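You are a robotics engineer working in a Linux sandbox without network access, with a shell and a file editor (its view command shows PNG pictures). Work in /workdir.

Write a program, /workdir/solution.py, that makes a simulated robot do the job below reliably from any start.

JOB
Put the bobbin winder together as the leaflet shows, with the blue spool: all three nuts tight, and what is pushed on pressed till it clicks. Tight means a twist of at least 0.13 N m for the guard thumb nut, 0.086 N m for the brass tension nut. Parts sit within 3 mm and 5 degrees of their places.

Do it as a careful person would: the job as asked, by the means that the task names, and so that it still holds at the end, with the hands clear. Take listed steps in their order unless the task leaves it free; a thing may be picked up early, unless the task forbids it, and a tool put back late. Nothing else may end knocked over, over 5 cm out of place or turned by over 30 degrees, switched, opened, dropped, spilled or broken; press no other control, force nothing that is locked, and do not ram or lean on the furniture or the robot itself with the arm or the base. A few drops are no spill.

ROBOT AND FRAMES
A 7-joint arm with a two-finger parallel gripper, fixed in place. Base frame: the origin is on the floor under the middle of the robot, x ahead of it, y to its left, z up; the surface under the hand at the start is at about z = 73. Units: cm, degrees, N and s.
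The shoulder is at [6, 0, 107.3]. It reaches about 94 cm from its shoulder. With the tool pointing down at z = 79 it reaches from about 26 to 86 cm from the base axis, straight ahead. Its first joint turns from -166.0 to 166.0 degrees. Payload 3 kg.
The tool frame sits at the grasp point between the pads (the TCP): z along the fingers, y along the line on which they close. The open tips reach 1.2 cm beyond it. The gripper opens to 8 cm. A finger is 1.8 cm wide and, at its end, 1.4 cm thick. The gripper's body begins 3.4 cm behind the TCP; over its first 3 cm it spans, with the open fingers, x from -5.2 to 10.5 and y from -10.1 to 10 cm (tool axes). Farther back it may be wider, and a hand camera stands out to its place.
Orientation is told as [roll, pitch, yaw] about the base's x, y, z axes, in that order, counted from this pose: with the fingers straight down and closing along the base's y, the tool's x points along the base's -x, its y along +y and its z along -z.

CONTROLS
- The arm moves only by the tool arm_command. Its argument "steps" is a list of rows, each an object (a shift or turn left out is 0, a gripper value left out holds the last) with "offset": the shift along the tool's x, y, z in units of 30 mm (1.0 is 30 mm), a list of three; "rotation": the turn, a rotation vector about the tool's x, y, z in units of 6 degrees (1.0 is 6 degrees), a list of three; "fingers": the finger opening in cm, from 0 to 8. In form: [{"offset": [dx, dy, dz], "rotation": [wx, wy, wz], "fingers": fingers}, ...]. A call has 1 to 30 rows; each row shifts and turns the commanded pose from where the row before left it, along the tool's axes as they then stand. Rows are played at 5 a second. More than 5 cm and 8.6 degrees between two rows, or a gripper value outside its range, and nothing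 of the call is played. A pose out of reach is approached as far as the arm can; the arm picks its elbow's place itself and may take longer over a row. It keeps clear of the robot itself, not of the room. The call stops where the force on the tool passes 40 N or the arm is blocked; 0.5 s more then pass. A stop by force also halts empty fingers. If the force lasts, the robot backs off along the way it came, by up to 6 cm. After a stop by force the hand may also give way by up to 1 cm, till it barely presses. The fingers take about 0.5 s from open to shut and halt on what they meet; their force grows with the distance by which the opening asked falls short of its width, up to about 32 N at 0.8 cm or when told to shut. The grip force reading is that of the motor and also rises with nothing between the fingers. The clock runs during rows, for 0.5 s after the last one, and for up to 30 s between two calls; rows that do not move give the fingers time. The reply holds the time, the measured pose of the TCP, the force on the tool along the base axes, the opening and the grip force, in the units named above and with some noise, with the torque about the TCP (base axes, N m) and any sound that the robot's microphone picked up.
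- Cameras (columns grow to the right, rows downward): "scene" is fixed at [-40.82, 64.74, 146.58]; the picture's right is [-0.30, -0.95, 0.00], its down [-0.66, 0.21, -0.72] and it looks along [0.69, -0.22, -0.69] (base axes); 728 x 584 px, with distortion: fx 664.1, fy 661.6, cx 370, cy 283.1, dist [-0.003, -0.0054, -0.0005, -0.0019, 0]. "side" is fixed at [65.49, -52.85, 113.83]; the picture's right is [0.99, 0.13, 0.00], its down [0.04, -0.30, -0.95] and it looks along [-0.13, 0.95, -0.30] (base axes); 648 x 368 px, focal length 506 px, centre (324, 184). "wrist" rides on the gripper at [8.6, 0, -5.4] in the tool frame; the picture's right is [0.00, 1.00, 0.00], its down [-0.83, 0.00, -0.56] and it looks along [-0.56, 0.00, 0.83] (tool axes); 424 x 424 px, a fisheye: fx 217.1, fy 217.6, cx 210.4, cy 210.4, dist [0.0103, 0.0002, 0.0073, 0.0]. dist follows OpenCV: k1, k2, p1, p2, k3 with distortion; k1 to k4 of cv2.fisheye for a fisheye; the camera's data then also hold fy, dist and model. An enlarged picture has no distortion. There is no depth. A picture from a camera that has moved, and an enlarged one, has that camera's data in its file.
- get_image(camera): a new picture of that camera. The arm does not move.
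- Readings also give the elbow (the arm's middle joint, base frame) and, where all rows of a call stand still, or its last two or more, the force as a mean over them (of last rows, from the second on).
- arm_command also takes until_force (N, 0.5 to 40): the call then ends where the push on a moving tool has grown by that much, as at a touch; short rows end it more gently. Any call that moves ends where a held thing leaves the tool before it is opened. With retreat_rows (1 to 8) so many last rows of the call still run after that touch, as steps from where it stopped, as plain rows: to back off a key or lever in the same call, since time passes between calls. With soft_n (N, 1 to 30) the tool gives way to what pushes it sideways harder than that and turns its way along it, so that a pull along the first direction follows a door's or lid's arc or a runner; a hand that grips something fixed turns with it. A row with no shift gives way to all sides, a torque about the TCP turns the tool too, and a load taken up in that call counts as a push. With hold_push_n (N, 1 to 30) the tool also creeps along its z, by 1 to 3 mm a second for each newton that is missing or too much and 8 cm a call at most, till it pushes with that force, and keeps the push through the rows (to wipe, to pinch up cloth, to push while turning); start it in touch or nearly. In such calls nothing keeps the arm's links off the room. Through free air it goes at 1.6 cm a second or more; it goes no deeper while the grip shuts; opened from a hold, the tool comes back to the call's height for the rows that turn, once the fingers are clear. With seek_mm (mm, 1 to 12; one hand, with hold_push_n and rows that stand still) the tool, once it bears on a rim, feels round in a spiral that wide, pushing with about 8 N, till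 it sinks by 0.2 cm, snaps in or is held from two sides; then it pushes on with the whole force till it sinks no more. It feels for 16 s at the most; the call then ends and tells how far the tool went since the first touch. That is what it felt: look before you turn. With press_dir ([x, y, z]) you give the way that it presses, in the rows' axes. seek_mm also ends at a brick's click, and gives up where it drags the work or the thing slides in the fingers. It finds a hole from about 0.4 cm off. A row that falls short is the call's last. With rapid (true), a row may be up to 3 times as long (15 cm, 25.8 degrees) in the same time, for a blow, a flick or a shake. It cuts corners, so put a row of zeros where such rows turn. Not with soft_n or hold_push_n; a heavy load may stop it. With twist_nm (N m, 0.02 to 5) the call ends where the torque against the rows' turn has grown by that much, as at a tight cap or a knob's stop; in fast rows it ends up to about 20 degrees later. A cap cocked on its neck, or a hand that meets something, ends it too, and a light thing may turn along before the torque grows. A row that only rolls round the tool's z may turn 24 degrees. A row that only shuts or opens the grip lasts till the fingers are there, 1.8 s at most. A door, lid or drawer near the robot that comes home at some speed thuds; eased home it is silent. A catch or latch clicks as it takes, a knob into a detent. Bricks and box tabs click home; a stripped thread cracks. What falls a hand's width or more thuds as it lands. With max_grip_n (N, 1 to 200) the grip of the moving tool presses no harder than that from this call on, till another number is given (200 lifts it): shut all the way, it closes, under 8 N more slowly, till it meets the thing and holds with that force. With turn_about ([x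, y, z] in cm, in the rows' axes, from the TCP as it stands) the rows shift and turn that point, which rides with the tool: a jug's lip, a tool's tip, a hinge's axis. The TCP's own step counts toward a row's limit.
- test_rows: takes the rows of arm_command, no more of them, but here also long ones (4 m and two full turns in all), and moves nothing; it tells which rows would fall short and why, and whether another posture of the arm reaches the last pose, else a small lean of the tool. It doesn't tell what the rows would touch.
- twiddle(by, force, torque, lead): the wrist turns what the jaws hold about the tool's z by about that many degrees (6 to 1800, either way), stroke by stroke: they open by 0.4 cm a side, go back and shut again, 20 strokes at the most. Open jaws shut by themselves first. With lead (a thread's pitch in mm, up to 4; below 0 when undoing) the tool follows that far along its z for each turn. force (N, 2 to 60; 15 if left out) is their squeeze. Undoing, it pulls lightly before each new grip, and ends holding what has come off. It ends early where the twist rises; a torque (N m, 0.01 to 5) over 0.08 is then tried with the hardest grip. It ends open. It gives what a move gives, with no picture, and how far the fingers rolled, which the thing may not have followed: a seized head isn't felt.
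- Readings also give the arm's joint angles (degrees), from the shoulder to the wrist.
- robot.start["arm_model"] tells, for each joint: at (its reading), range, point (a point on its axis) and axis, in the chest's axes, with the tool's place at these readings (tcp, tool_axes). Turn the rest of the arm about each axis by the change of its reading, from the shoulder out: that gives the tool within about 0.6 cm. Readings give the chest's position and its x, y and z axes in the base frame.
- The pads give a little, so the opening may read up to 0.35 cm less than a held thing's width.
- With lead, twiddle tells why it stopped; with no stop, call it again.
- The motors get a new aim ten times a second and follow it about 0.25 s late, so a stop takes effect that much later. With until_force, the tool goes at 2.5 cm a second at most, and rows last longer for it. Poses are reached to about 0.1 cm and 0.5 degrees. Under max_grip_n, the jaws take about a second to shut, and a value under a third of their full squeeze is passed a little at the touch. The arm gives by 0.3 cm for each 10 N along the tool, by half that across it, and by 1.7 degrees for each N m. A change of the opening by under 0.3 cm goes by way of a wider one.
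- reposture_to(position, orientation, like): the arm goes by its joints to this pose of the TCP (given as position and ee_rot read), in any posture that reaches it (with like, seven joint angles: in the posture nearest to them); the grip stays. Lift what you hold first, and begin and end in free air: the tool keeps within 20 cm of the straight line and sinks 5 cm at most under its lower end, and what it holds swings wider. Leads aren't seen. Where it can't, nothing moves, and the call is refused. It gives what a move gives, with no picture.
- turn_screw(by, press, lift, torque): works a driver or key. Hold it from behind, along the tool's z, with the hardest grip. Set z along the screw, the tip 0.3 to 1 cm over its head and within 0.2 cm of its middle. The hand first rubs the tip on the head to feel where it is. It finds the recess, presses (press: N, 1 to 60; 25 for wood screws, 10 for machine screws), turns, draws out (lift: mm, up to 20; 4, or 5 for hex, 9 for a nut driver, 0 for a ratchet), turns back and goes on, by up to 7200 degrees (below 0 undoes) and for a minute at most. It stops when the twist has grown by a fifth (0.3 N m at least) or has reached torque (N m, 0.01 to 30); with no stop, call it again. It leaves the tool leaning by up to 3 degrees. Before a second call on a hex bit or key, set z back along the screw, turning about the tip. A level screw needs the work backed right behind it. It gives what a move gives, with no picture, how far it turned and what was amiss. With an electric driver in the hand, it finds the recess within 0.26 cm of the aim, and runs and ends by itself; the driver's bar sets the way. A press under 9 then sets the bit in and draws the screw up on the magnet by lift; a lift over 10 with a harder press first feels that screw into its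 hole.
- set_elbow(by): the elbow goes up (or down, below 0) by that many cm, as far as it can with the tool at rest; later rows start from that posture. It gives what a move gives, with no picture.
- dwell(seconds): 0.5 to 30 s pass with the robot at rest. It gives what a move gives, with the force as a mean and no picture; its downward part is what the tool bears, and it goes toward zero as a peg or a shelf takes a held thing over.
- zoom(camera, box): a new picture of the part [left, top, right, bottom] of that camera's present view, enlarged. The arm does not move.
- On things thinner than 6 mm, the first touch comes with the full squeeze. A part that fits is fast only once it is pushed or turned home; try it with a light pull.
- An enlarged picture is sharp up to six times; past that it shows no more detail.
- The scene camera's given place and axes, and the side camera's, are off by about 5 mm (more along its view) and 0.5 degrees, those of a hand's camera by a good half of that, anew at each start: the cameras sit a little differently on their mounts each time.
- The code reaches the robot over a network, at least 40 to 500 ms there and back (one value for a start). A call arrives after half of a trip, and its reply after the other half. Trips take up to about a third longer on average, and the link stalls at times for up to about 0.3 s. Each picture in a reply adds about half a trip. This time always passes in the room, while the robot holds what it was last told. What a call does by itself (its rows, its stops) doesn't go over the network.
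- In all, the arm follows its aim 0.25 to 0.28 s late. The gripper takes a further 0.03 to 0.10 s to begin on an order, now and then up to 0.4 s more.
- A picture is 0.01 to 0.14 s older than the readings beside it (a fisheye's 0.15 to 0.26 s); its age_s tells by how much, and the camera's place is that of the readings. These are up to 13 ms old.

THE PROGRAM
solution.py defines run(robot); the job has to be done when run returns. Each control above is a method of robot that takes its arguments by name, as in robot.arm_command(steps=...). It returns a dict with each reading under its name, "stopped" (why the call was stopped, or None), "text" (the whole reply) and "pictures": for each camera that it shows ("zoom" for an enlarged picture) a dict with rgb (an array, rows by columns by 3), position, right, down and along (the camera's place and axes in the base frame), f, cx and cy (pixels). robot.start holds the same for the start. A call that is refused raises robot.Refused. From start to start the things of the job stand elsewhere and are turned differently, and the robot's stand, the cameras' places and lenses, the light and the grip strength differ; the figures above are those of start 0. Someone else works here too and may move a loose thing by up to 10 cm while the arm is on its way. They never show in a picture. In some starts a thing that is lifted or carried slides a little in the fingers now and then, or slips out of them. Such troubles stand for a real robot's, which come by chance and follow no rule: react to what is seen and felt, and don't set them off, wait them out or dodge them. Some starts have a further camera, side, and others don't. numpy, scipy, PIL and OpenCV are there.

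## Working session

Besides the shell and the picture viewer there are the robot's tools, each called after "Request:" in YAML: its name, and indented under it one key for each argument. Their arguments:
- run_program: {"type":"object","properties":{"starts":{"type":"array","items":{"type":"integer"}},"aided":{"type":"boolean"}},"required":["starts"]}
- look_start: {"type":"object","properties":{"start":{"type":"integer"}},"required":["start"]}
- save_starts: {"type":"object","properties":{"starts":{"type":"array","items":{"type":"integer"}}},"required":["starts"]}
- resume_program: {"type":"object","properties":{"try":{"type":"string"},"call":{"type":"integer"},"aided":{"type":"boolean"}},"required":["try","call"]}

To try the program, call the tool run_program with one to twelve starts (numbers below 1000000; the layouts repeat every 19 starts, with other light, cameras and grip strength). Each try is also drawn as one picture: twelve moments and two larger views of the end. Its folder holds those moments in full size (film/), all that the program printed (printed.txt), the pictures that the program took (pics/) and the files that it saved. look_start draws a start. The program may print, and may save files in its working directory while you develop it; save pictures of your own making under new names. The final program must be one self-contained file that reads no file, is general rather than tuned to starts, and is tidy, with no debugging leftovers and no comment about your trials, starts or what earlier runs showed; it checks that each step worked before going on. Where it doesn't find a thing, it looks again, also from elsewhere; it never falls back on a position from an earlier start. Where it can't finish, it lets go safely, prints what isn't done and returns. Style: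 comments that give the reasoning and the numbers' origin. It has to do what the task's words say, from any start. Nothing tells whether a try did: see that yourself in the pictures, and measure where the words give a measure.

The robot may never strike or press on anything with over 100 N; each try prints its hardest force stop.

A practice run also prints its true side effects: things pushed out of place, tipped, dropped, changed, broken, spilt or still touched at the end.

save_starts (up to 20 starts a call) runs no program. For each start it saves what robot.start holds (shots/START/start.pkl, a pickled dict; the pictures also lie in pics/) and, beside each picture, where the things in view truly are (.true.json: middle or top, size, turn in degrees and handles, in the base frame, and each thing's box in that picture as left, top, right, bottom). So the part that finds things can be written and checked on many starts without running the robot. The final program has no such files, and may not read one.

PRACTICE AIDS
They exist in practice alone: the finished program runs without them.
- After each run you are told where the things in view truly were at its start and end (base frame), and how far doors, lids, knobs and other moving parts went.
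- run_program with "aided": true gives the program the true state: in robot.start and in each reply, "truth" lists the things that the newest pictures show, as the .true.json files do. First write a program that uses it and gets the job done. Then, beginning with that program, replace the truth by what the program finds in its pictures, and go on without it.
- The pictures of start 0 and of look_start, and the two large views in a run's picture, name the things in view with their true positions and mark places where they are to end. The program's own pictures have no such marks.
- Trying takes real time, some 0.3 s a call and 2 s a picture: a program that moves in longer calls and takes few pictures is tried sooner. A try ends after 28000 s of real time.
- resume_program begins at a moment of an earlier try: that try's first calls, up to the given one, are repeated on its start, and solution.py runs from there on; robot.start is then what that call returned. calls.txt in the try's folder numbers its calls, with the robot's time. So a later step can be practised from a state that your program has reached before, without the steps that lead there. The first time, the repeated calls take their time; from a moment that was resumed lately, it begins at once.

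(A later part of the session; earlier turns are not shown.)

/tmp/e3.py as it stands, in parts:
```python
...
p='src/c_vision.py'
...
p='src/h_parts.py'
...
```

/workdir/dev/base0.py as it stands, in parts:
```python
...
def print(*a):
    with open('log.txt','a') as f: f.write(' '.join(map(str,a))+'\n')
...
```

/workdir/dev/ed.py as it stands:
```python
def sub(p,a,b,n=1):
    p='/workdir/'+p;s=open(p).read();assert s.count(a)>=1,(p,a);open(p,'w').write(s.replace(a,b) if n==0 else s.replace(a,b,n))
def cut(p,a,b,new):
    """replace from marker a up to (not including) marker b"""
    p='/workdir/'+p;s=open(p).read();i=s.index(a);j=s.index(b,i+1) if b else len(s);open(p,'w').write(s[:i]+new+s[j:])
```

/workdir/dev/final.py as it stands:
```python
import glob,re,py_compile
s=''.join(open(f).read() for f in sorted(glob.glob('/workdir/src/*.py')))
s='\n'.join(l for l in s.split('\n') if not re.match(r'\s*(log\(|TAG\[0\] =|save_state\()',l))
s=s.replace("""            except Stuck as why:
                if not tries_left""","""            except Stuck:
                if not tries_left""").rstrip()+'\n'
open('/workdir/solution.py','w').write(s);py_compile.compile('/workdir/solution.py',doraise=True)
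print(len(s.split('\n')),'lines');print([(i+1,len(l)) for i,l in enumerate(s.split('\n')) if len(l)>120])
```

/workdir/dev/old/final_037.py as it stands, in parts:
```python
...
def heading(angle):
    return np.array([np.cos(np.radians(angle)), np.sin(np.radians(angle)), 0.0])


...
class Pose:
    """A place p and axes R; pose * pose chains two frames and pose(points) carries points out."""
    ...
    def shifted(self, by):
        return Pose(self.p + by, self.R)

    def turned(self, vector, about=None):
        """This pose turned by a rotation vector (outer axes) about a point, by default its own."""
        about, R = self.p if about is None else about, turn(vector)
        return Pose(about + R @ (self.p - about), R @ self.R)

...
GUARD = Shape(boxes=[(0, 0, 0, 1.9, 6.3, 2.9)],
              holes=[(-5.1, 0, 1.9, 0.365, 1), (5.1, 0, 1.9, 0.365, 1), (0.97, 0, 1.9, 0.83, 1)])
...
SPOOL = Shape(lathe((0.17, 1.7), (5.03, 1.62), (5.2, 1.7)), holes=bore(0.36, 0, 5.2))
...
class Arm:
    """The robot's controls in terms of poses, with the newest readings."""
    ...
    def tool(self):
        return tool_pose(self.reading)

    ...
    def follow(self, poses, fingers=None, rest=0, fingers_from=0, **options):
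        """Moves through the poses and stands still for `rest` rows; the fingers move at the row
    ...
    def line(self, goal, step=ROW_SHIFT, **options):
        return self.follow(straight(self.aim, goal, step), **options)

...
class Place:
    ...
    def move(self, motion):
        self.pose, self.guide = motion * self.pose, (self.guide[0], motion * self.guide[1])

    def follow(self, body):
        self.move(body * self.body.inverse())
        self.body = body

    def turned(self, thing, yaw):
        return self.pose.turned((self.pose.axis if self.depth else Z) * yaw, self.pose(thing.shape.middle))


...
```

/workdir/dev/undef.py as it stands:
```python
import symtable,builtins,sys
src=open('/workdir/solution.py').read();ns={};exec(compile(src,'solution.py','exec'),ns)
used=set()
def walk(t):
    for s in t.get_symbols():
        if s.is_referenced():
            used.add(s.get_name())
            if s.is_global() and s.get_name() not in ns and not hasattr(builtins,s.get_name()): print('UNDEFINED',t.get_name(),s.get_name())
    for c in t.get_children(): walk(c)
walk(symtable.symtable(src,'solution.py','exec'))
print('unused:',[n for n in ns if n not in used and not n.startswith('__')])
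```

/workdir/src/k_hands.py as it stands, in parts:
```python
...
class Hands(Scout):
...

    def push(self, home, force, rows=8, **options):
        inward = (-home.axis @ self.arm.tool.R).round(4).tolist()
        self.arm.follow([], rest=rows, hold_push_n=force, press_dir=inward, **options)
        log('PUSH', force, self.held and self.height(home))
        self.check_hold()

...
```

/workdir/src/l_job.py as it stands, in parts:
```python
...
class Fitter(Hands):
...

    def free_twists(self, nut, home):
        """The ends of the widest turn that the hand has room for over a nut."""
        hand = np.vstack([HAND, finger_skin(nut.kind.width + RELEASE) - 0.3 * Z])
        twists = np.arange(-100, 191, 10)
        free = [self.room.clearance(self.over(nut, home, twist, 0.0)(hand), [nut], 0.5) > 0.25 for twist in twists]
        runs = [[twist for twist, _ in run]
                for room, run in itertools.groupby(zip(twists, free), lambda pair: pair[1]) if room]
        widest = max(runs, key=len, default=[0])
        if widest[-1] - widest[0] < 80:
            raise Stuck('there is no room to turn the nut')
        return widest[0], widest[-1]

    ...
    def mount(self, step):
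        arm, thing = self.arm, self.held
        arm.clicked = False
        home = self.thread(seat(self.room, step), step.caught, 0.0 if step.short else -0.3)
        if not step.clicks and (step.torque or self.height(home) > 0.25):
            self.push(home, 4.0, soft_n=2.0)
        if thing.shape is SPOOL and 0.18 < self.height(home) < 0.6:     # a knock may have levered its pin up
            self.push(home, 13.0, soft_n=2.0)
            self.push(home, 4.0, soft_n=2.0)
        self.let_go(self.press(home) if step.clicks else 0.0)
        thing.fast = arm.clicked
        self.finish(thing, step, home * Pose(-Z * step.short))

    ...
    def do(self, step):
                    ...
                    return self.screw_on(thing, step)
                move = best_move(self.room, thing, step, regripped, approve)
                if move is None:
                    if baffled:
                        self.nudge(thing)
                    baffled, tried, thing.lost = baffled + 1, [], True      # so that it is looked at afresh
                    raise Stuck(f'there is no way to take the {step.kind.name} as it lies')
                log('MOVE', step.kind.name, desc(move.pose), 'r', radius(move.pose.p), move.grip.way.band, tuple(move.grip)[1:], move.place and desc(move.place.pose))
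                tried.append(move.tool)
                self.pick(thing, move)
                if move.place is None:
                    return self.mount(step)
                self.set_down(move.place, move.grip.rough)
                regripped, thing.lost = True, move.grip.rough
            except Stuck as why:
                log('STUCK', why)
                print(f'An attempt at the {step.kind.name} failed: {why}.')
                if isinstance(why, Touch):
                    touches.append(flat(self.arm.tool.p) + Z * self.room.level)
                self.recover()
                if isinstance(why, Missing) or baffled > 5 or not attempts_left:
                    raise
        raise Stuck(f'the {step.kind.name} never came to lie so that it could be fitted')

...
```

```bash
cd /workdir; awk '/^STEP 2 /{s=1} /^STEP 3 /{s=0} s' runs/036_start201/log.txt | tail -12 | cut -c1-200; sed -n 228,234p runs/036_start201/calls.txt; for r in 031_start143 031_start147 028_start130; do echo $r; awk '/^STEP 2 /{s=1} /^STEP 3 /{s=0} s' runs/$r/log.txt | tail -8 | cut -c1-150; done; grep -h "^TIGHTEN" runs/031_start143/log.txt runs/031_start147/log.txt runs/028_start13[01]/log.txt runs/028_start129/log.txt runs/034_start163/log.txt; python3 -c "
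import json,glob;print(str(json.load(open(glob.glob('shots/0/pics/*scene*.true.json')[0])))[:600])"; grep -n "guard" src/d_things.py | cut -c1-160
```

```text
   #227 look hold [54.93 46.76 85.24] 7.6
HOLD wheel guard [-0.1  -0.01  0.03] [ 0.21 -0.17 -0.  ] 0.96
   #228 t=532 mv {'steps': 1}  [57.5, 42.44, 85.75] [0.0, -0.2, 120.7] F [0.0, 0.4, -1.2] gap 5.78 36.0 
   #229 t=534 mv {'steps': 4, 'until_force': 6.0}  [57.6, 42.46, 83.81] [0.1, -0.1, 121.2] F [0.4, 0.1, 1.0] gap 5.78 35.3 ['mean force: [-0.06, -0.02, -0.52]']
   #230 t=535 mv {'steps': 3, 'until_force': 6.0}  [57.57, 42.46, 83.24] [0.1, -0.1, 121.1] F [0.4, -0.4, 0.2] gap 5.78 36.0 ['mean force: [0.27, 0.15, -0.42]']
MISS [0.06 0.03 0.1 ]
   #231 t=540 mv {'steps': 25, 'until_force': 3.0, 'soft_n': 2.0}  [57.55, 42.52, 78.8] [0.1, -0.1, 121.1] F [-0.1, -0.5, 0.1] gap 5.78 35.7 ["stopped in row 25: the force on the tool changed by as mu
SLIDE 0.06
   #232 t=542 mv {'steps': 2} f=6.78 [57.55, 42.52, 78.8] [0.1, -0.1, 121.1] F [-0.2, 1.1, 0.2] gap 6.75 0.1 ['mean force: [0.06, -0.08, -0.03]']
   #233 t=545 mv {'steps': 8, 'until_force': 6.0}  [57.61, 42.45, 83.37] [0.1, -0.1, 121.2] F [-0.5, 0.4, -0.5] gap 6.75 0.0 ['mean force: [0.13, 0.22, 0.15]']
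   #234 look seat [54.89 46.79 78.2 ] 8.2
SEAT wheel guard [ 0.06 -0.08  0.02] 0.24 0.85
228 531.8 s arm_command
229 533.5 s arm_command
230 534.8 s arm_command
231 540.3 s arm_command
232 541.5 s arm_command
233 544.7 s arm_command
234 544.8 s zoom
031_start143
   #187 t=374 mv {'steps': 25, 'until_force': 3.0, 'soft_n': 2.0}  [42.39, 29.66, 80.13] [0.2, 0.3, 41.6] F [0.2, -1.0, -0.8] gap 5.73 43.1 ["stopped 
SLIDE 1.25
   #188 t=376 mv {'steps': 8, 'hold_push_n': 4.0, 'press_dir': [-0.0052, -0.0035, 1.0], 'soft_n': 2.0}  [42.39, 29.65, 79.01] [0.2, 0.2, 41.7] F [0.4,
PUSH 4.0 0.13
   #189 t=378 mv {'steps': 2} f=6.73 [42.39, 29.65, 79.01] [0.2, 0.3, 41.7] F [-0.7, -1.0, 0.0] gap 6.75 0.1 ['mean force: [0.08, 0.04, 0.1]']
   #190 t=381 mv {'steps': 8, 'until_force': 6.0}  [42.39, 29.65, 83.4] [0.2, 0.3, 41.7] F [0.1, -0.3, -0.2] gap 6.75 0.1 ['mean force: [-0.04, -0.1, 
   #191 look seat [42.35 29.58 78.21] 8.2
SEAT wheel guard [-0.05  0.04  0.06] 0.22 0.89
031_start147
   #165 t=357 mv {'steps': 3, 'until_force': 6.0}  [64.38, 34.85, 83.63] [0.2, 15.2, -40.8] F [0.3, -0.3, 0.1] gap 5.74 24.0 ['mean force: [-0.17, -0.
MISS [0.05 0.   0.14]
   #166 t=363 mv {'steps': 25, 'until_force': 3.0, 'soft_n': 2.0}  [64.37, 34.91, 79.15] [0.2, 15.1, -40.8] F [-0.1, -1.2, 0.1] gap 5.74 24.4 ["stoppe
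SLIDE 0.06
   #167 t=364 mv {'steps': 2} f=6.74 [64.37, 34.91, 79.16] [0.2, 15.2, -40.8] F [-0.7, -0.6, -0.1] gap 6.76 0.0 ['mean force: [0.02, -0.15, 0.07]']
   #168 t=367 mv {'steps': 8, 'until_force': 6.0}  [64.27, 34.84, 83.53] [0.2, 15.1, -40.8] F [-0.6, -0.5, 0.2] gap 6.76 0.0 ['mean force: [0.09, 0.11
   #169 look seat [64.23 34.9  78.21] 8.2
SEAT wheel guard [-0.04  0.08  0.03] -0.03 0.85
028_start130
   #158 t=428 mv {'steps': 3, 'until_force': 6.0}  [37.84, 44.58, 83.09] [-0.2, -0.4, -53.7] F [-0.2, -0.3, -0.1] gap 5.74 32.8 ['mean force: [0.17, 0
MISS [-0.   -0.01 -0.01]
   #159 t=433 mv {'steps': 24, 'until_force': 3.0, 'soft_n': 2.0}  [37.9, 44.59, 78.81] [-0.2, -0.4, -53.7] F [-0.9, 0.0, -0.3] gap 5.74 33.3 ["stoppe
SLIDE 0.11
   #160 t=435 mv {'steps': 2} f=6.74 [37.9, 44.59, 78.81] [-0.2, -0.4, -53.7] F [-0.9, 0.1, -0.1] gap 6.75 0.1 ['mean force: [-0.24, -0.02, 0.07]']
   #161 t=438 mv {'steps': 8, 'until_force': 6.0}  [37.88, 44.57, 83.28] [-0.2, -0.4, -53.7] F [0.8, 0.0, 0.0] gap 6.75 0.1 ['mean force: [-0.27, 0.05
   #162 look seat [37.8  44.59 78.15] 8.2
SEAT wheel guard [ 0.    0.07 -0.01] -0.21 0.91
TIGHTEN [0.04, 0.08, 0.09, 0.12, 0.2, 0.3]
TIGHTEN [0.05, 0.01, -0.01, 0.12, 0.08, 0.21, 0.11, 0.01, 0.14, 0.28, 0.35]
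TIGHTEN [0.04, 0.06, 0.12, 0.19, 0.19]
TIGHTEN [0.06, 0.14, 0.05, 0.06, -0.06, -0.05, 0.09, 0.14, 0.09, 0.12, 0.31, 0.19]
TIGHTEN [0.08, 0.08, 0.04, 0.1, 0.06, 0.28, 0.29]
TIGHTEN [0.09, 0.1, 0.08, 0.13, 0.11, 0.25]
TIGHTEN [0.08, 0.09, 0.19, 0.02, -0.01, 0.0, 0.11, 0.15, 0.29, 0.34]
TIGHTEN [-0.04, -0.04, 0.03, 0.09, -0.06, -0.03, 0.03, 0.05, 0.05, 0.1, 0.09, -0.02, 0.08, 0.13, 0.19, 0.14]
TIGHTEN [-0.03, 0.14, 0.18, 0.12, 0.25, 0.28]
TIGHTEN [0.05, 0.05, 0.15, 0.16, 0.1, 0.02, -0.13, 0.17, 0.3, 0.29]
TIGHTEN [0.13, 0.15, 0.23, 0.14, 0.25]
TIGHTEN [0.05, 0.1, 0.1, 0.25, 0.23, 0.29]
TIGHTEN [0.06, 0.13, 0.08, 0.1, 0.05, -0.02, 0.18, 0.2, 0.2, 0.17, 0.28]
TIGHTEN [-0.03, 0.1, 0.04, 0.07, -0.08, 0.05, 0.21, 0.24, 0.22]
TIGHTEN [0.07, 0.05, 0.09, -0.01, -0.13, 0.15, 0.13, 0.13, 0.11, 0.28]
TIGHTEN [0.16, 0.14, 0.22, 0.31]
TIGHTEN [-0.03, 0.04, 0.03, 0.08, -0.04, 0.04, 0.0, 0.05, 0.06, 0.04]
TIGHTEN [0.18, 0.18, 0.13, 0.25, 0.21, 0.25]
TIGHTEN [-0.02, 0.01, -0.02, 0.06, 0.01, 0.18, 0.02, 0.17, 0.22, 0.37]
{'time_s': 0.0, 'things': [{'name': 'bobbin winder body', 'centre': [46.3, 46.0, 77.1], 'size': [25.0, 14.0, 8.2], 'yaw': -31.0, 'tilt': 0, 'foot_top_z': [73.0, 81.2], 'box': [257, 159, 378, 282]}, {'name': 'drive wheel', 'centre': [83.7, 14.5, 74.9], 'size': [5.0, 5.0, 3.9], 'yaw': -79.0, 'tilt': 0, 'foot_top_z': [73.0, 76.9], 'box': [408, 83, 431, 106]}, {'name': 'wheel guard', 'centre': [76.4, 40.1, 74.7], 'size': [12.6, 5.8, 1.9], 'yaw': -144.0, 'tilt': 0, 'foot_top_z': [73.8, 75.7], 'box': [285, 108, 347, 147]}, {'name': 'tension disc', 'centre': [24.0, 56.0, 74.8], 'size': [2.6, 2.6, 0.4
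88:    Kind('wheel guard', GUARD, 'teal', (0.0, 1.9), 5.8, 0.3, symmetry=1),
110:    The guard is hollow, so its holes meet the studs `later` than its rim passes the spindle."""
122:    Step('wheel guard', (5.1, 3.0), 0.0, 4.1, later=2.8),
```

```bash
cd /workdir; cat > solution.py <<'EOF'
import numpy as np
def run(robot):
    def show(tag,r):
        print(tag,r['position'],r['ee_rot'],'F',r['ft_force'],'T',r['wrist_torque'],(r['stopped'] or '')[:30],[l for l in r['text'].splitlines() if 'heard' in l])
    def truth():
        r=robot.get_image(camera='scene')
        print([(t['name'][:11],t['centre'],t['yaw'],t['tilt'],t['foot_top_z']) for t in r['truth'] if t['name'] in('wheel guard','bobbin winder body')])
    def rows(*v): return [{'offset':[a/3 for a in x]} for x in v]
    O=(0,0,0)
    truth()
    show('push',robot.arm_command(steps=rows(*[O]*8),hold_push_n=4.0,soft_n=2.0))
    truth()
    for d in ((0.1,0,0),(-0.2,0,0),(0.1,0.1,0),(0,-0.2,0),(0,0.1,0)):
        h=tuple(a/2 for a in d)
        show('wig%s'%(d,),robot.arm_command(steps=rows(h,h,O,O,O),hold_push_n=4.0))
    truth()
    for d in ((0.12,0),(-0.12,0),(0,0.12),(0,-0.12),(0.09,0.09),(-0.09,0.09),(0.09,-0.09),(-0.09,-0.09)):
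        robot.arm_command(steps=rows((0,0,-0.6),(*d,0),O))
        r=robot.arm_command(steps=rows(*[(0,0,0.1)]*10),until_force=3.0);z0=r['position'][2]
        r=robot.arm_command(steps=rows(*[O]*6),hold_push_n=4.0);z1=r['position'][2];f=r['ft_force']
        r=robot.arm_command(steps=rows((-d[0],-d[1],0),*[O]*4),hold_push_n=4.0)
        print(d,z0,z1,f,r['position'])
    truth()
EOF
```

```text
(no output)
```

Request:
resume_program:
  try: "036_start201"
  call: 231
  aided: true

```text
start 201: the program ran to its end; ended at 600 s after 42 calls; force stops 0; side effects: winder guard is still touched; picture: runs/038_start201/film.png
truly, at the start (base frame, cm): bobbin winder body middle [60.1, 44.0, 77.1], turned 121.0 degrees; drive wheel middle [59.7, 18.1, 74.9], turned 13.0 degrees; wheel guard middle [89.2, 26.0, 74.7], turned 81.0 degrees; tension disc middle [35.6, 46.2, 74.8], turned -45.0 degrees; tension disc middle [31.3, 50.4, 74.8], turned -45.0 degrees; tension spring middle [24.5, 48.9, 73.7], turned -46.0 degrees; felt pad middle [35.2, 60.0, 74.8], turned -45.0 degrees; tall blue spool middle [41.0, 36.0, 75.6], turned 23.0 degrees; motor pulley middle [44.7, 31.7, 73.6], turned 93.0 degrees; guard thumb nut middle [74.7, 34.6, 73.6], turned 108.0 degrees; guard thumb nut middle [53.0, 24.8, 73.6], turned 53.0 degrees; empty bobbin middle [93.8, -0.6, 73.5], turned 91.0 degrees; speed knob middle [74.2, 15.4, 74.7], turned 103.0 degrees; thread guide post middle [90.5, 13.2, 74.4], turned 30.0 degrees; brass tension nut middle [23.0, 63.9, 74.4], turned 120.0 degrees; spool pin middle [41.6, 53.6, 78.6], turned -45.0 degrees
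truly, at the end (base frame, cm): bobbin winder body middle [60.1, 44.0, 77.1], turned 121.0 degrees; drive wheel middle [54.4, 47.6, 79.3], turned 44.0 degrees; wheel guard middle [55.0, 46.9, 78.2], turned 121.0 degrees; tension disc middle [35.6, 46.2, 74.8], turned -45.0 degrees; tension disc middle [31.3, 50.4, 74.8], turned -45.0 degrees; tension spring middle [24.5, 48.9, 73.7], turned -46.0 degrees; felt pad middle [35.2, 60.0, 74.8], turned -45.0 degrees; tall blue spool middle [41.0, 36.0, 75.6], turned 23.0 degrees; motor pulley middle [56.2, 44.6, 78.0], turned -126.0 degrees; guard thumb nut middle [74.7, 34.6, 73.6], turned 108.0 degrees; guard thumb nut middle [53.0, 24.8, 73.6], turned 53.0 degrees; empty bobbin middle [93.8, -0.6, 73.5], turned 91.0 degrees; speed knob middle [74.2, 15.4, 74.7], turned 103.0 degrees; thread guide post middle [90.7, 13.3, 74.4], turned 30.0 degrees; brass tension nut middle [23.0, 63.9, 74.4], turned 120.0 degrees; spool pin middle [41.6, 53.6, 78.6], turned -45.0 degrees
[('bobbin wind', [60.1, 44.0, 77.1], 121.0, 0, [73.0, 81.2]), ('wheel guard', [55.0, 46.9, 78.2], 121.0, 0, [77.3, 79.2])]
push [57.56, 42.55, 78.81] [0.0, -0.1, 121.2] F [-2.5, -1.1, 4.2] T [-0.02, -0.01, 0.0]  []
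[('bobbin wind', [60.1, 44.0, 77.1], 121.0, 0, [73.0, 81.2]), ('wheel guard', [55.0, 46.9, 78.2], 121.0, 0, [77.3, 79.2])]
wig(0.1, 0, 0) [57.58, 42.53, 78.81] [0.0, -0.1, 121.2] F [-1.9, 1.2, 3.8] T [-0.01, -0.01, -0.01]  []
wig(-0.2, 0, 0) [57.54, 42.59, 78.82] [0.1, -0.1, 121.1] F [-0.5, -2.1, 3.5] T [-0.05, -0.03, 0.01]  []
wig(0.1, 0.1, 0) [57.5, 42.46, 78.73] [0.1, -0.2, 121.2] F [-0.3, -0.3, 2.0] T [0.26, 0.15, 0.02]  []
wig(0, -0.2, 0) [57.57, 42.53, 78.69] [0.1, -0.2, 121.1] F [-2.8, -2.0, 4.5] T [0.19, 0.06, -0.06]  []
wig(0, 0.1, 0) [57.57, 42.53, 78.69] [0.1, -0.2, 121.1] F [-1.2, -1.6, 4.4] T [-0.05, -0.03, 0.03]  []
[('bobbin wind', [60.1, 44.0, 77.1], 121.0, 0, [73.0, 81.2]), ('wheel guard', [55.0, 46.9, 78.1], 121.0, 0, [77.2, 79.1])]
(0.12, 0) 78.79 78.78 [-1.1, -0.7, 4.1] [57.58, 42.5, 78.7]
(-0.12, 0) 78.87 78.82 [0.4, -2.5, 2.8] [57.52, 42.61, 78.81]
(0, 0.12) 78.71 78.71 [-0.4, -0.5, 2.3] [57.48, 42.49, 78.71]
(0, -0.12) 79.19 78.81 [-3.4, -2.9, 4.4] [57.57, 42.55, 78.81]
(0.09, 0.09) 78.7 78.7 [-1.9, -0.8, 4.6] [57.59, 42.49, 78.71]
(-0.09, 0.09) 78.92 78.81 [-0.8, -2.1, 4.1] [57.54, 42.59, 78.81]
(0.09, -0.09) 79.08 78.78 [-5.4, -3.1, 2.2] [57.6, 42.51, 78.78]
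(-0.09, -0.09) 79.12 78.8 [-5.2, -4.1, 2.4] [57.57, 42.6, 78.8]
[('bobbin wind', [60.1, 44.0, 77.1], 121.0, 0, [73.0, 81.2]), ('wheel guard', [55.0, 46.9, 78.2], 121.0, 0, [77.3, 79.2])]
```

```bash
cd /workdir; cp solution.py /tmp/exp1.py; cp dev/old/final_037.py solution.py
```

```text
(no output)
```

```bash
cd /workdir; cp dev/old/final_037.py solution.py; cat >> solution.py <<'EOF'


def run(robot):
    arm = Arm(robot)
    mid = Pose([57.54, 42.51, 78.7], arm.tool.R)
    centre = np.array([55.0, 46.9, 77.2])
    def press(poses, rest, **o):
        arm.follow(poses, rest=rest, hold_push_n=4.0, press_dir=(-Z @ arm.tool.R).round(4).tolist(), **o)
        return arm.tool.p[2]
    def circle_(r, yaw):
        return [arm.aim.turned(Z * yaw * np.sin(np.radians(a * 1.5)), centre).shifted(r * heading(a)) for a in range(0, 721, 45)] + [arm.aim]
    def star(r, yaw):
        return [arm.aim.turned(Z * yaw * s * (a % 90 == 45), centre).shifted(r * s * heading(a + 121)) for a in (0, 45, 90, 135) for s in (1, 1, 0, -1, -1, 0)]
    for name, pattern in (('circle', lambda: circle_(0.1, 0.7)), ('star', lambda: star(0.1, 0.7))):
        for a, yaw in ((0, 0), (60, 0), (120, 0), (180, 0), (240, 0), (300, 0), (30, 0.8), (30, -0.8), (90, 1.2), (90, -1.2)):
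            goal = mid.turned(Z * yaw, centre).shifted(0.1 * heading(a))
            arm.line(arm.aim.shifted(Z * 0.6))
            arm.line(goal.shifted(Z * 0.6), rest=1)
            arm.line(goal.shifted(-Z * 0.3), 0.2, until_force=3.0, soft_n=2.0)
            z0 = press([], 6, soft_n=2.0)
            z1 = press(pattern(), 2)
            print(name, a, yaw, z0, z1, arm.reading['ft_force'], arm.reading['wrist_torque'], arm.reading['stopped'])
        r = robot.get_image(camera='scene')
        print([(t['centre'], t['yaw']) for t in r['truth'] if t['name'] in ('wheel guard', 'bobbin winder body')])
EOF
```

```text
(no output)
```

Request:
resume_program:
  try: "036_start201"
  call: 231
  aided: true

```text
start 201: the program crashed; ended at 540 s after 0 calls; force stops 0; side effects: winder guard is still touched; picture: runs/039_start201/film.png
truly, at the start (base frame, cm): bobbin winder body middle [60.1, 44.0, 77.1], turned 121.0 degrees; drive wheel middle [59.7, 18.1, 74.9], turned 13.0 degrees; wheel guard middle [89.2, 26.0, 74.7], turned 81.0 degrees; tension disc middle [35.6, 46.2, 74.8], turned -45.0 degrees; tension disc middle [31.3, 50.4, 74.8], turned -45.0 degrees; tension spring middle [24.5, 48.9, 73.7], turned -46.0 degrees; felt pad middle [35.2, 60.0, 74.8], turned -45.0 degrees; tall blue spool middle [41.0, 36.0, 75.6], turned 23.0 degrees; motor pulley middle [44.7, 31.7, 73.6], turned 93.0 degrees; guard thumb nut middle [74.7, 34.6, 73.6], turned 108.0 degrees; guard thumb nut middle [53.0, 24.8, 73.6], turned 53.0 degrees; empty bobbin middle [93.8, -0.6, 73.5], turned 91.0 degrees; speed knob middle [74.2, 15.4, 74.7], turned 103.0 degrees; thread guide post middle [90.5, 13.2, 74.4], turned 30.0 degrees; brass tension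 nut middle [23.0, 63.9, 74.4], turned 120.0 degrees; spool pin middle [41.6, 53.6, 78.6], turned -45.0 degrees
truly, at the end (base frame, cm): bobbin winder body middle [60.1, 44.0, 77.1], turned 121.0 degrees; drive wheel middle [54.4, 47.6, 79.3], turned 44.0 degrees; wheel guard middle [55.0, 46.9, 78.2], turned 121.0 degrees; tension disc middle [35.6, 46.2, 74.8], turned -45.0 degrees; tension disc middle [31.3, 50.4, 74.8], turned -45.0 degrees; tension spring middle [24.5, 48.9, 73.7], turned -46.0 degrees; felt pad middle [35.2, 60.0, 74.8], turned -45.0 degrees; tall blue spool middle [41.0, 36.0, 75.6], turned 23.0 degrees; motor pulley middle [56.2, 44.6, 78.0], turned -126.0 degrees; guard thumb nut middle [74.7, 34.6, 73.6], turned 108.0 degrees; guard thumb nut middle [53.0, 24.8, 73.6], turned 53.0 degrees; empty bobbin middle [93.8, -0.6, 73.5], turned 91.0 degrees; speed knob middle [74.2, 15.4, 74.7], turned 103.0 degrees; thread guide post middle [90.7, 13.3, 74.4], turned 30.0 degrees; brass tension nut middle [23.0, 63.9, 74.4], turned 120.0 degrees; spool pin middle [41.6, 53.6, 78.6], turned -45.0 degrees
Traceback (most recent call last):
  File "solution.py", line 2724, in run
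    arm = Arm(robot)
  File "solution.py", line 845, in __init__
    self.lens = Lens(robot.start['pictures']['wrist'], self.tool)
                     ~~~~~~~~~~~~~~~~~~~~~~~^^^^^^^^^
KeyError: 'wrist'
```

```bash
cd /workdir; cp solution.py /tmp/exp2.py; cp dev/old/final_037.py solution.py
```

```text
(no output)
```

```bash
cd /workdir; python3 - <<'EOF'
s=open('/tmp/exp2.py').read()
s=s.replace("    arm = Arm(robot)\n    mid","    robot.start = robot.get_image(camera='wrist')\n    arm = Arm(robot)\n    mid")
open('solution.py','w').write(s)
EOF
```

```text
(no output)
```

Request:
resume_program:
  try: "036_start201"
  call: 231
  aided: true

```text
start 201: the program crashed; ended at 540 s after 1 calls; force stops 0; side effects: winder guard is still touched; picture: runs/040_start201/film.png
truly, at the start (base frame, cm): bobbin winder body middle [60.1, 44.0, 77.1], turned 121.0 degrees; drive wheel middle [59.7, 18.1, 74.9], turned 13.0 degrees; wheel guard middle [89.2, 26.0, 74.7], turned 81.0 degrees; tension disc middle [35.6, 46.2, 74.8], turned -45.0 degrees; tension disc middle [31.3, 50.4, 74.8], turned -45.0 degrees; tension spring middle [24.5, 48.9, 73.7], turned -46.0 degrees; felt pad middle [35.2, 60.0, 74.8], turned -45.0 degrees; tall blue spool middle [41.0, 36.0, 75.6], turned 23.0 degrees; motor pulley middle [44.7, 31.7, 73.6], turned 93.0 degrees; guard thumb nut middle [74.7, 34.6, 73.6], turned 108.0 degrees; guard thumb nut middle [53.0, 24.8, 73.6], turned 53.0 degrees; empty bobbin middle [93.8, -0.6, 73.5], turned 91.0 degrees; speed knob middle [74.2, 15.4, 74.7], turned 103.0 degrees; thread guide post middle [90.5, 13.2, 74.4], turned 30.0 degrees; brass tension nut middle [23.0, 63.9, 74.4], turned 120.0 degrees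; spool pin middle [41.6, 53.6, 78.6], turned -45.0 degrees
truly, at the end (base frame, cm): bobbin winder body middle [60.1, 44.0, 77.1], turned 121.0 degrees; drive wheel middle [54.4, 47.6, 79.3], turned 44.0 degrees; wheel guard middle [55.0, 46.9, 78.2], turned 121.0 degrees; tension disc middle [35.6, 46.2, 74.8], turned -45.0 degrees; tension disc middle [31.3, 50.4, 74.8], turned -45.0 degrees; tension spring middle [24.5, 48.9, 73.7], turned -46.0 degrees; felt pad middle [35.2, 60.0, 74.8], turned -45.0 degrees; tall blue spool middle [41.0, 36.0, 75.6], turned 23.0 degrees; motor pulley middle [56.2, 44.6, 78.0], turned -126.0 degrees; guard thumb nut middle [74.7, 34.6, 73.6], turned 108.0 degrees; guard thumb nut middle [53.0, 24.8, 73.6], turned 53.0 degrees; empty bobbin middle [93.8, -0.6, 73.5], turned 91.0 degrees; speed knob middle [74.2, 15.4, 74.7], turned 103.0 degrees; thread guide post middle [90.7, 13.3, 74.4], turned 30.0 degrees; brass tension nut middle [23.0, 63.9, 74.4], turned 120.0 degrees; spool pin middle [41.6, 53.6, 78.6], turned -45.0 degrees
Traceback (most recent call last):
  File "solution.py", line 2725, in run
    arm = Arm(robot)
  File "solution.py", line 844, in __init__
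    self.aim = self.tool            # the pose from which the next row counts, as far as it can be told
               ^^^^^^^^^
  File "solution.py", line 850, in tool
    return tool_pose(self.reading)
  File "solution.py", line 835, in tool_pose
    return Pose(reading['position'],
                ~~~~~~~^^^^^^^^^^^^
KeyError: 'position'
```

```bash
cd /workdir; cp solution.py /tmp/exp2.py; cp dev/old/final_037.py solution.py
```

```text
(no output)
```

```bash
cd /workdir; python3 - <<'EOF'
s=open('/tmp/exp2.py').read()
s=s.replace("    robot.start = robot.get_image(camera='wrist')\n","    robot.start = {**robot.start, 'pictures': robot.get_image(camera='wrist')['pictures']}\n")
open('solution.py','w').write(s)
EOF
```

```text
(no output)
```

Request:
resume_program:
  try: "036_start201"
  call: 231
  aided: true

```text
start 201: the program ran to its end; ended at 745 s after 103 calls; force stops 0; side effects: winder guard is still touched; picture: runs/041_start201/film.png
truly, at the start (base frame, cm): bobbin winder body middle [60.1, 44.0, 77.1], turned 121.0 degrees; drive wheel middle [59.7, 18.1, 74.9], turned 13.0 degrees; wheel guard middle [89.2, 26.0, 74.7], turned 81.0 degrees; tension disc middle [35.6, 46.2, 74.8], turned -45.0 degrees; tension disc middle [31.3, 50.4, 74.8], turned -45.0 degrees; tension spring middle [24.5, 48.9, 73.7], turned -46.0 degrees; felt pad middle [35.2, 60.0, 74.8], turned -45.0 degrees; tall blue spool middle [41.0, 36.0, 75.6], turned 23.0 degrees; motor pulley middle [44.7, 31.7, 73.6], turned 93.0 degrees; guard thumb nut middle [74.7, 34.6, 73.6], turned 108.0 degrees; guard thumb nut middle [53.0, 24.8, 73.6], turned 53.0 degrees; empty bobbin middle [93.8, -0.6, 73.5], turned 91.0 degrees; speed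 knob middle [74.2, 15.4, 74.7], turned 103.0 degrees; thread guide post middle [90.5, 13.2, 74.4], turned 30.0 degrees; brass tension nut middle [23.0, 63.9, 74.4], turned 120.0 degrees; spool pin middle [41.6, 53.6, 78.6], turned -45.0 degrees
truly, at the end (base frame, cm): bobbin winder body middle [60.1, 44.0, 77.1], turned 121.0 degrees; drive wheel middle [54.4, 47.6, 79.3], turned 44.0 degrees; wheel guard middle [54.9, 46.9, 78.2], turned 120.0 degrees; tension disc middle [35.6, 46.2, 74.8], turned -45.0 degrees; tension disc middle [31.3, 50.4, 74.8], turned -45.0 degrees; tension spring middle [24.5, 48.9, 73.7], turned -46.0 degrees; felt pad middle [35.2, 60.0, 74.8], turned -45.0 degrees; tall blue spool middle [41.0, 36.0, 75.6], turned 23.0 degrees; motor pulley middle [56.2, 44.6, 78.0], turned -126.0 degrees; guard thumb nut middle [74.7, 34.6, 73.6], turned 108.0 degrees; guard thumb nut middle [53.0, 24.8, 73.6], turned 53.0 degrees; empty bobbin middle [93.8, -0.6, 73.5], turned 91.0 degrees; speed knob middle [74.2, 15.4, 74.7], turned 103.0 degrees; thread guide post middle [90.7, 13.3, 74.4], turned 30.0 degrees; brass tension nut middle [23.0, 63.9, 74.4], turned 120.0 degrees; spool pin middle [41.6, 53.6, 78.6], turned -45.0 degrees
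circle 0 0 78.8 78.69 [0.5, 0.0, 2.7] [-0.08, -0.02, 0.05] None
circle 60 0 78.8 78.72 [-0.6, -0.8, 1.7] [0.01, -0.03, -0.02] None
circle 120 0 78.81 78.71 [-0.8, -1.3, 3.5] [-0.04, -0.02, 0.0] None
circle 180 0 78.8 78.72 [0.4, -1.6, 2.2] [-0.04, 0.0, -0.03] None
circle 240 0 78.69 78.71 [0.4, -0.9, 3.0] [-0.08, 0.01, 0.02] None
circle 300 0 78.81 78.7 [-2.9, -1.5, 3.6] [-0.01, -0.01, -0.02] None
circle 30 0.8 78.81 78.71 [-4.3, -2.4, 4.5] [0.02, -0.1, -0.04] None
circle 30 -0.8 78.72 78.72 [-2.0, 0.0, 3.7] [-0.05, 0.01, 0.03] None
circle 90 1.2 78.8 78.81 [-0.1, -1.2, 3.1] [0.0, 0.03, -0.05] None
circle 90 -1.2 78.8 78.7 [-1.2, -1.9, 3.5] [0.02, -0.01, 0.09] None
[([60.1, 44.0, 77.1], 121.0), ([54.9, 46.9, 78.1], 120.0)]
star 0 0 78.79 78.69 [-0.3, 0.2, 2.8] [-0.01, 0.04, 0.0] None
star 60 0 78.82 78.81 [-0.1, -0.9, 4.6] [-0.06, -0.02, -0.01] None
star 120 0 78.79 78.79 [-1.4, -1.2, 3.6] [-0.05, -0.04, 0.03] None
star 180 0 78.78 78.7 [-0.3, -1.7, 2.7] [-0.02, -0.12, -0.01] None
star 240 0 78.71 78.71 [0.6, 1.0, 3.1] [-0.06, -0.01, 0.01] None
star 300 0 78.8 78.72 [-2.2, -0.3, 4.6] [-0.07, -0.01, -0.04] None
star 30 0.8 78.79 78.7 [-0.5, -1.5, 3.0] [-0.03, -0.02, -0.06] None
star 30 -0.8 78.72 78.72 [-0.6, -1.5, 3.6] [-0.05, -0.09, 0.01] None
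star 90 1.2 78.79 78.79 [-1.0, -1.3, 2.8] [-0.03, 0.0, -0.05] None
star 90 -1.2 78.8 78.71 [0.3, -0.7, 3.9] [-0.02, -0.03, 0.04] None
[([60.1, 44.0, 77.1], 121.0), ([54.9, 46.9, 78.2], 120.0)]
```

```bash
cd /workdir; cp solution.py /tmp/exp2.py; cp dev/old/final_037.py solution.py
```

```text
(no output)
```

```bash
cd /workdir; cat > /tmp/e.py <<'EOF'
exec(open('/workdir/dev/ed.py').read())
sub('src/k_hands.py',"def push(self, home, force, rows=8, **options):","def push(self, home, force, rows=8, path=(), **options):")
sub('src/k_hands.py',"self.arm.follow([], rest=rows, hold_push_n=force","self.arm.follow(path, rest=rows, hold_push_n=force")
sub('src/l_job.py','''    def free_twists(self, nut, home):''','''    def jiggle(self, home):
        """A guard that bears sideways on a stud hangs 1 mm above its seat, and its nuts would slacken if it sank
        later. Under a light push, circles and twists that move its holes by their play of 1 mm let it drop."""
        start = self.arm.aim
        rounds = [start.turned(Z * np.sin(np.radians(angle * 4 / 3)), home.p).shifted(0.1 * heading(angle))
                  for angle in range(0, 3 * 360, 45)]
        self.push(home, 4.0, 2, [*rounds, start])

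    def free_twists(self, nut, home):''')
sub('src/l_job.py','''        if thing.shape is SPOOL and 0.18''','''        if thing.shape is GUARD:
            self.jiggle(home)
        if thing.shape is SPOOL and 0.18''')
sub('src/l_job.py',"baffled > 5 or","baffled > 7 or")
sub('src/l_job.py','''                tried.append(move.tool)
''','''                baffled, tried = 0, [*tried, move.tool]
''')
EOF
python3 /tmp/e.py; cp -r src dev/old/src_042; python3 dev/final.py; python3 dev/undef.py | grep -v "UNDEFINED top"; cp solution.py dev/old/final_042.py; diff dev/old/final_037.py solution.py; grep -n "self.push(" solution.py; python3 - <<'EOF'
import runpy,types,numpy as np
g=runpy.run_path('/workdir/solution.py');F,A,P=g['Fitter'],g['Arm'],g['Pose']
class R:
    Refused=ValueError
    def arm_command(s,steps,**o):
        print(len(steps),o,np.abs([r['offset'] for r in steps]).max(0)*3,np.abs([r['rotation'] for r in steps]).max(0)*6)
        return {'position':[57,42,78.8],'ee_rot':[0,15,120],'text':'','stopped':None,'finger_gap':5.8}
f=F.__new__(F);a=A.__new__(A);a.robot=R();a.reading={'position':[57,42,78.8],'ee_rot':[0,15,120]};a.aim=a.tool;a.clicked=False;f.arm=a;f.held=None
f.jiggle(P([55,46,77.2]));f.push(P([55,46,77.2]),4.0,soft_n=2.0);f.push(P([55,46,77.2]),4.0,2,seek_mm=3.0)
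EOF
```

```text
2731 lines
[]
unused: []
2339c2339
<     def push(self, home, force, rows=8, **options):
---
>     def push(self, home, force, rows=8, path=(), **options):
2341c2341
<         self.arm.follow([], rest=rows, hold_push_n=force, press_dir=inward, **options)
---
>         self.arm.follow(path, rest=rows, hold_push_n=force, press_dir=inward, **options)
2474a2475,2482
>     def jiggle(self, home):
>         """A guard that bears sideways on a stud hangs 1 mm above its seat, and its nuts would slacken if it sank
>         later. Under a light push, circles and twists that move its holes by their play of 1 mm let it drop."""
>         start = self.arm.aim
>         rounds = [start.turned(Z * np.sin(np.radians(angle * 4 / 3)), home.p).shifted(0.1 * heading(angle))
>                   for angle in range(0, 3 * 360, 45)]
>         self.push(home, 4.0, 2, [*rounds, start])
> 
2601a2610,2611
>         if thing.shape is GUARD:
>             self.jiggle(home)
2679c2689
<                 tried.append(move.tool)
---
>                 baffled, tried = 0, [*tried, move.tool]
2690c2700
<                 if isinstance(why, Missing) or baffled > 5 or not attempts_left:
---
>                 if isinstance(why, Missing) or baffled > 7 or not attempts_left:
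2356:        self.push(home, 4.0, soft_n=2.0)
2358:            self.push(home, 4.0, 2, seek_mm=3.0)
2470:                self.push(home, force, soft_n=2.0)
2481:        self.push(home, 4.0, 2, [*rounds, start])
2599:            self.push(home, 4.0, 4, soft_n=2.0)
2609:            self.push(home, 4.0, soft_n=2.0)
2613:            self.push(home, 13.0, soft_n=2.0)
2614:            self.push(home, 4.0, soft_n=2.0)
27 {'hold_push_n': 4.0, 'press_dir': [-0.2588, 0.0, 0.9659]} [0.089493 0.143385 0.023979] [0.224142 0.       0.836514]
8 {'hold_push_n': 4.0, 'press_dir': [-0.2588, 0.0, 0.9659], 'soft_n': 2.0} [0. 0. 0.] [0. 0. 0.]
2 {'hold_push_n': 4.0, 'press_dir': [-0.2588, 0.0, 0.9659], 'seek_mm': 3.0} [0. 0. 0.] [0. 0. 0.]
```

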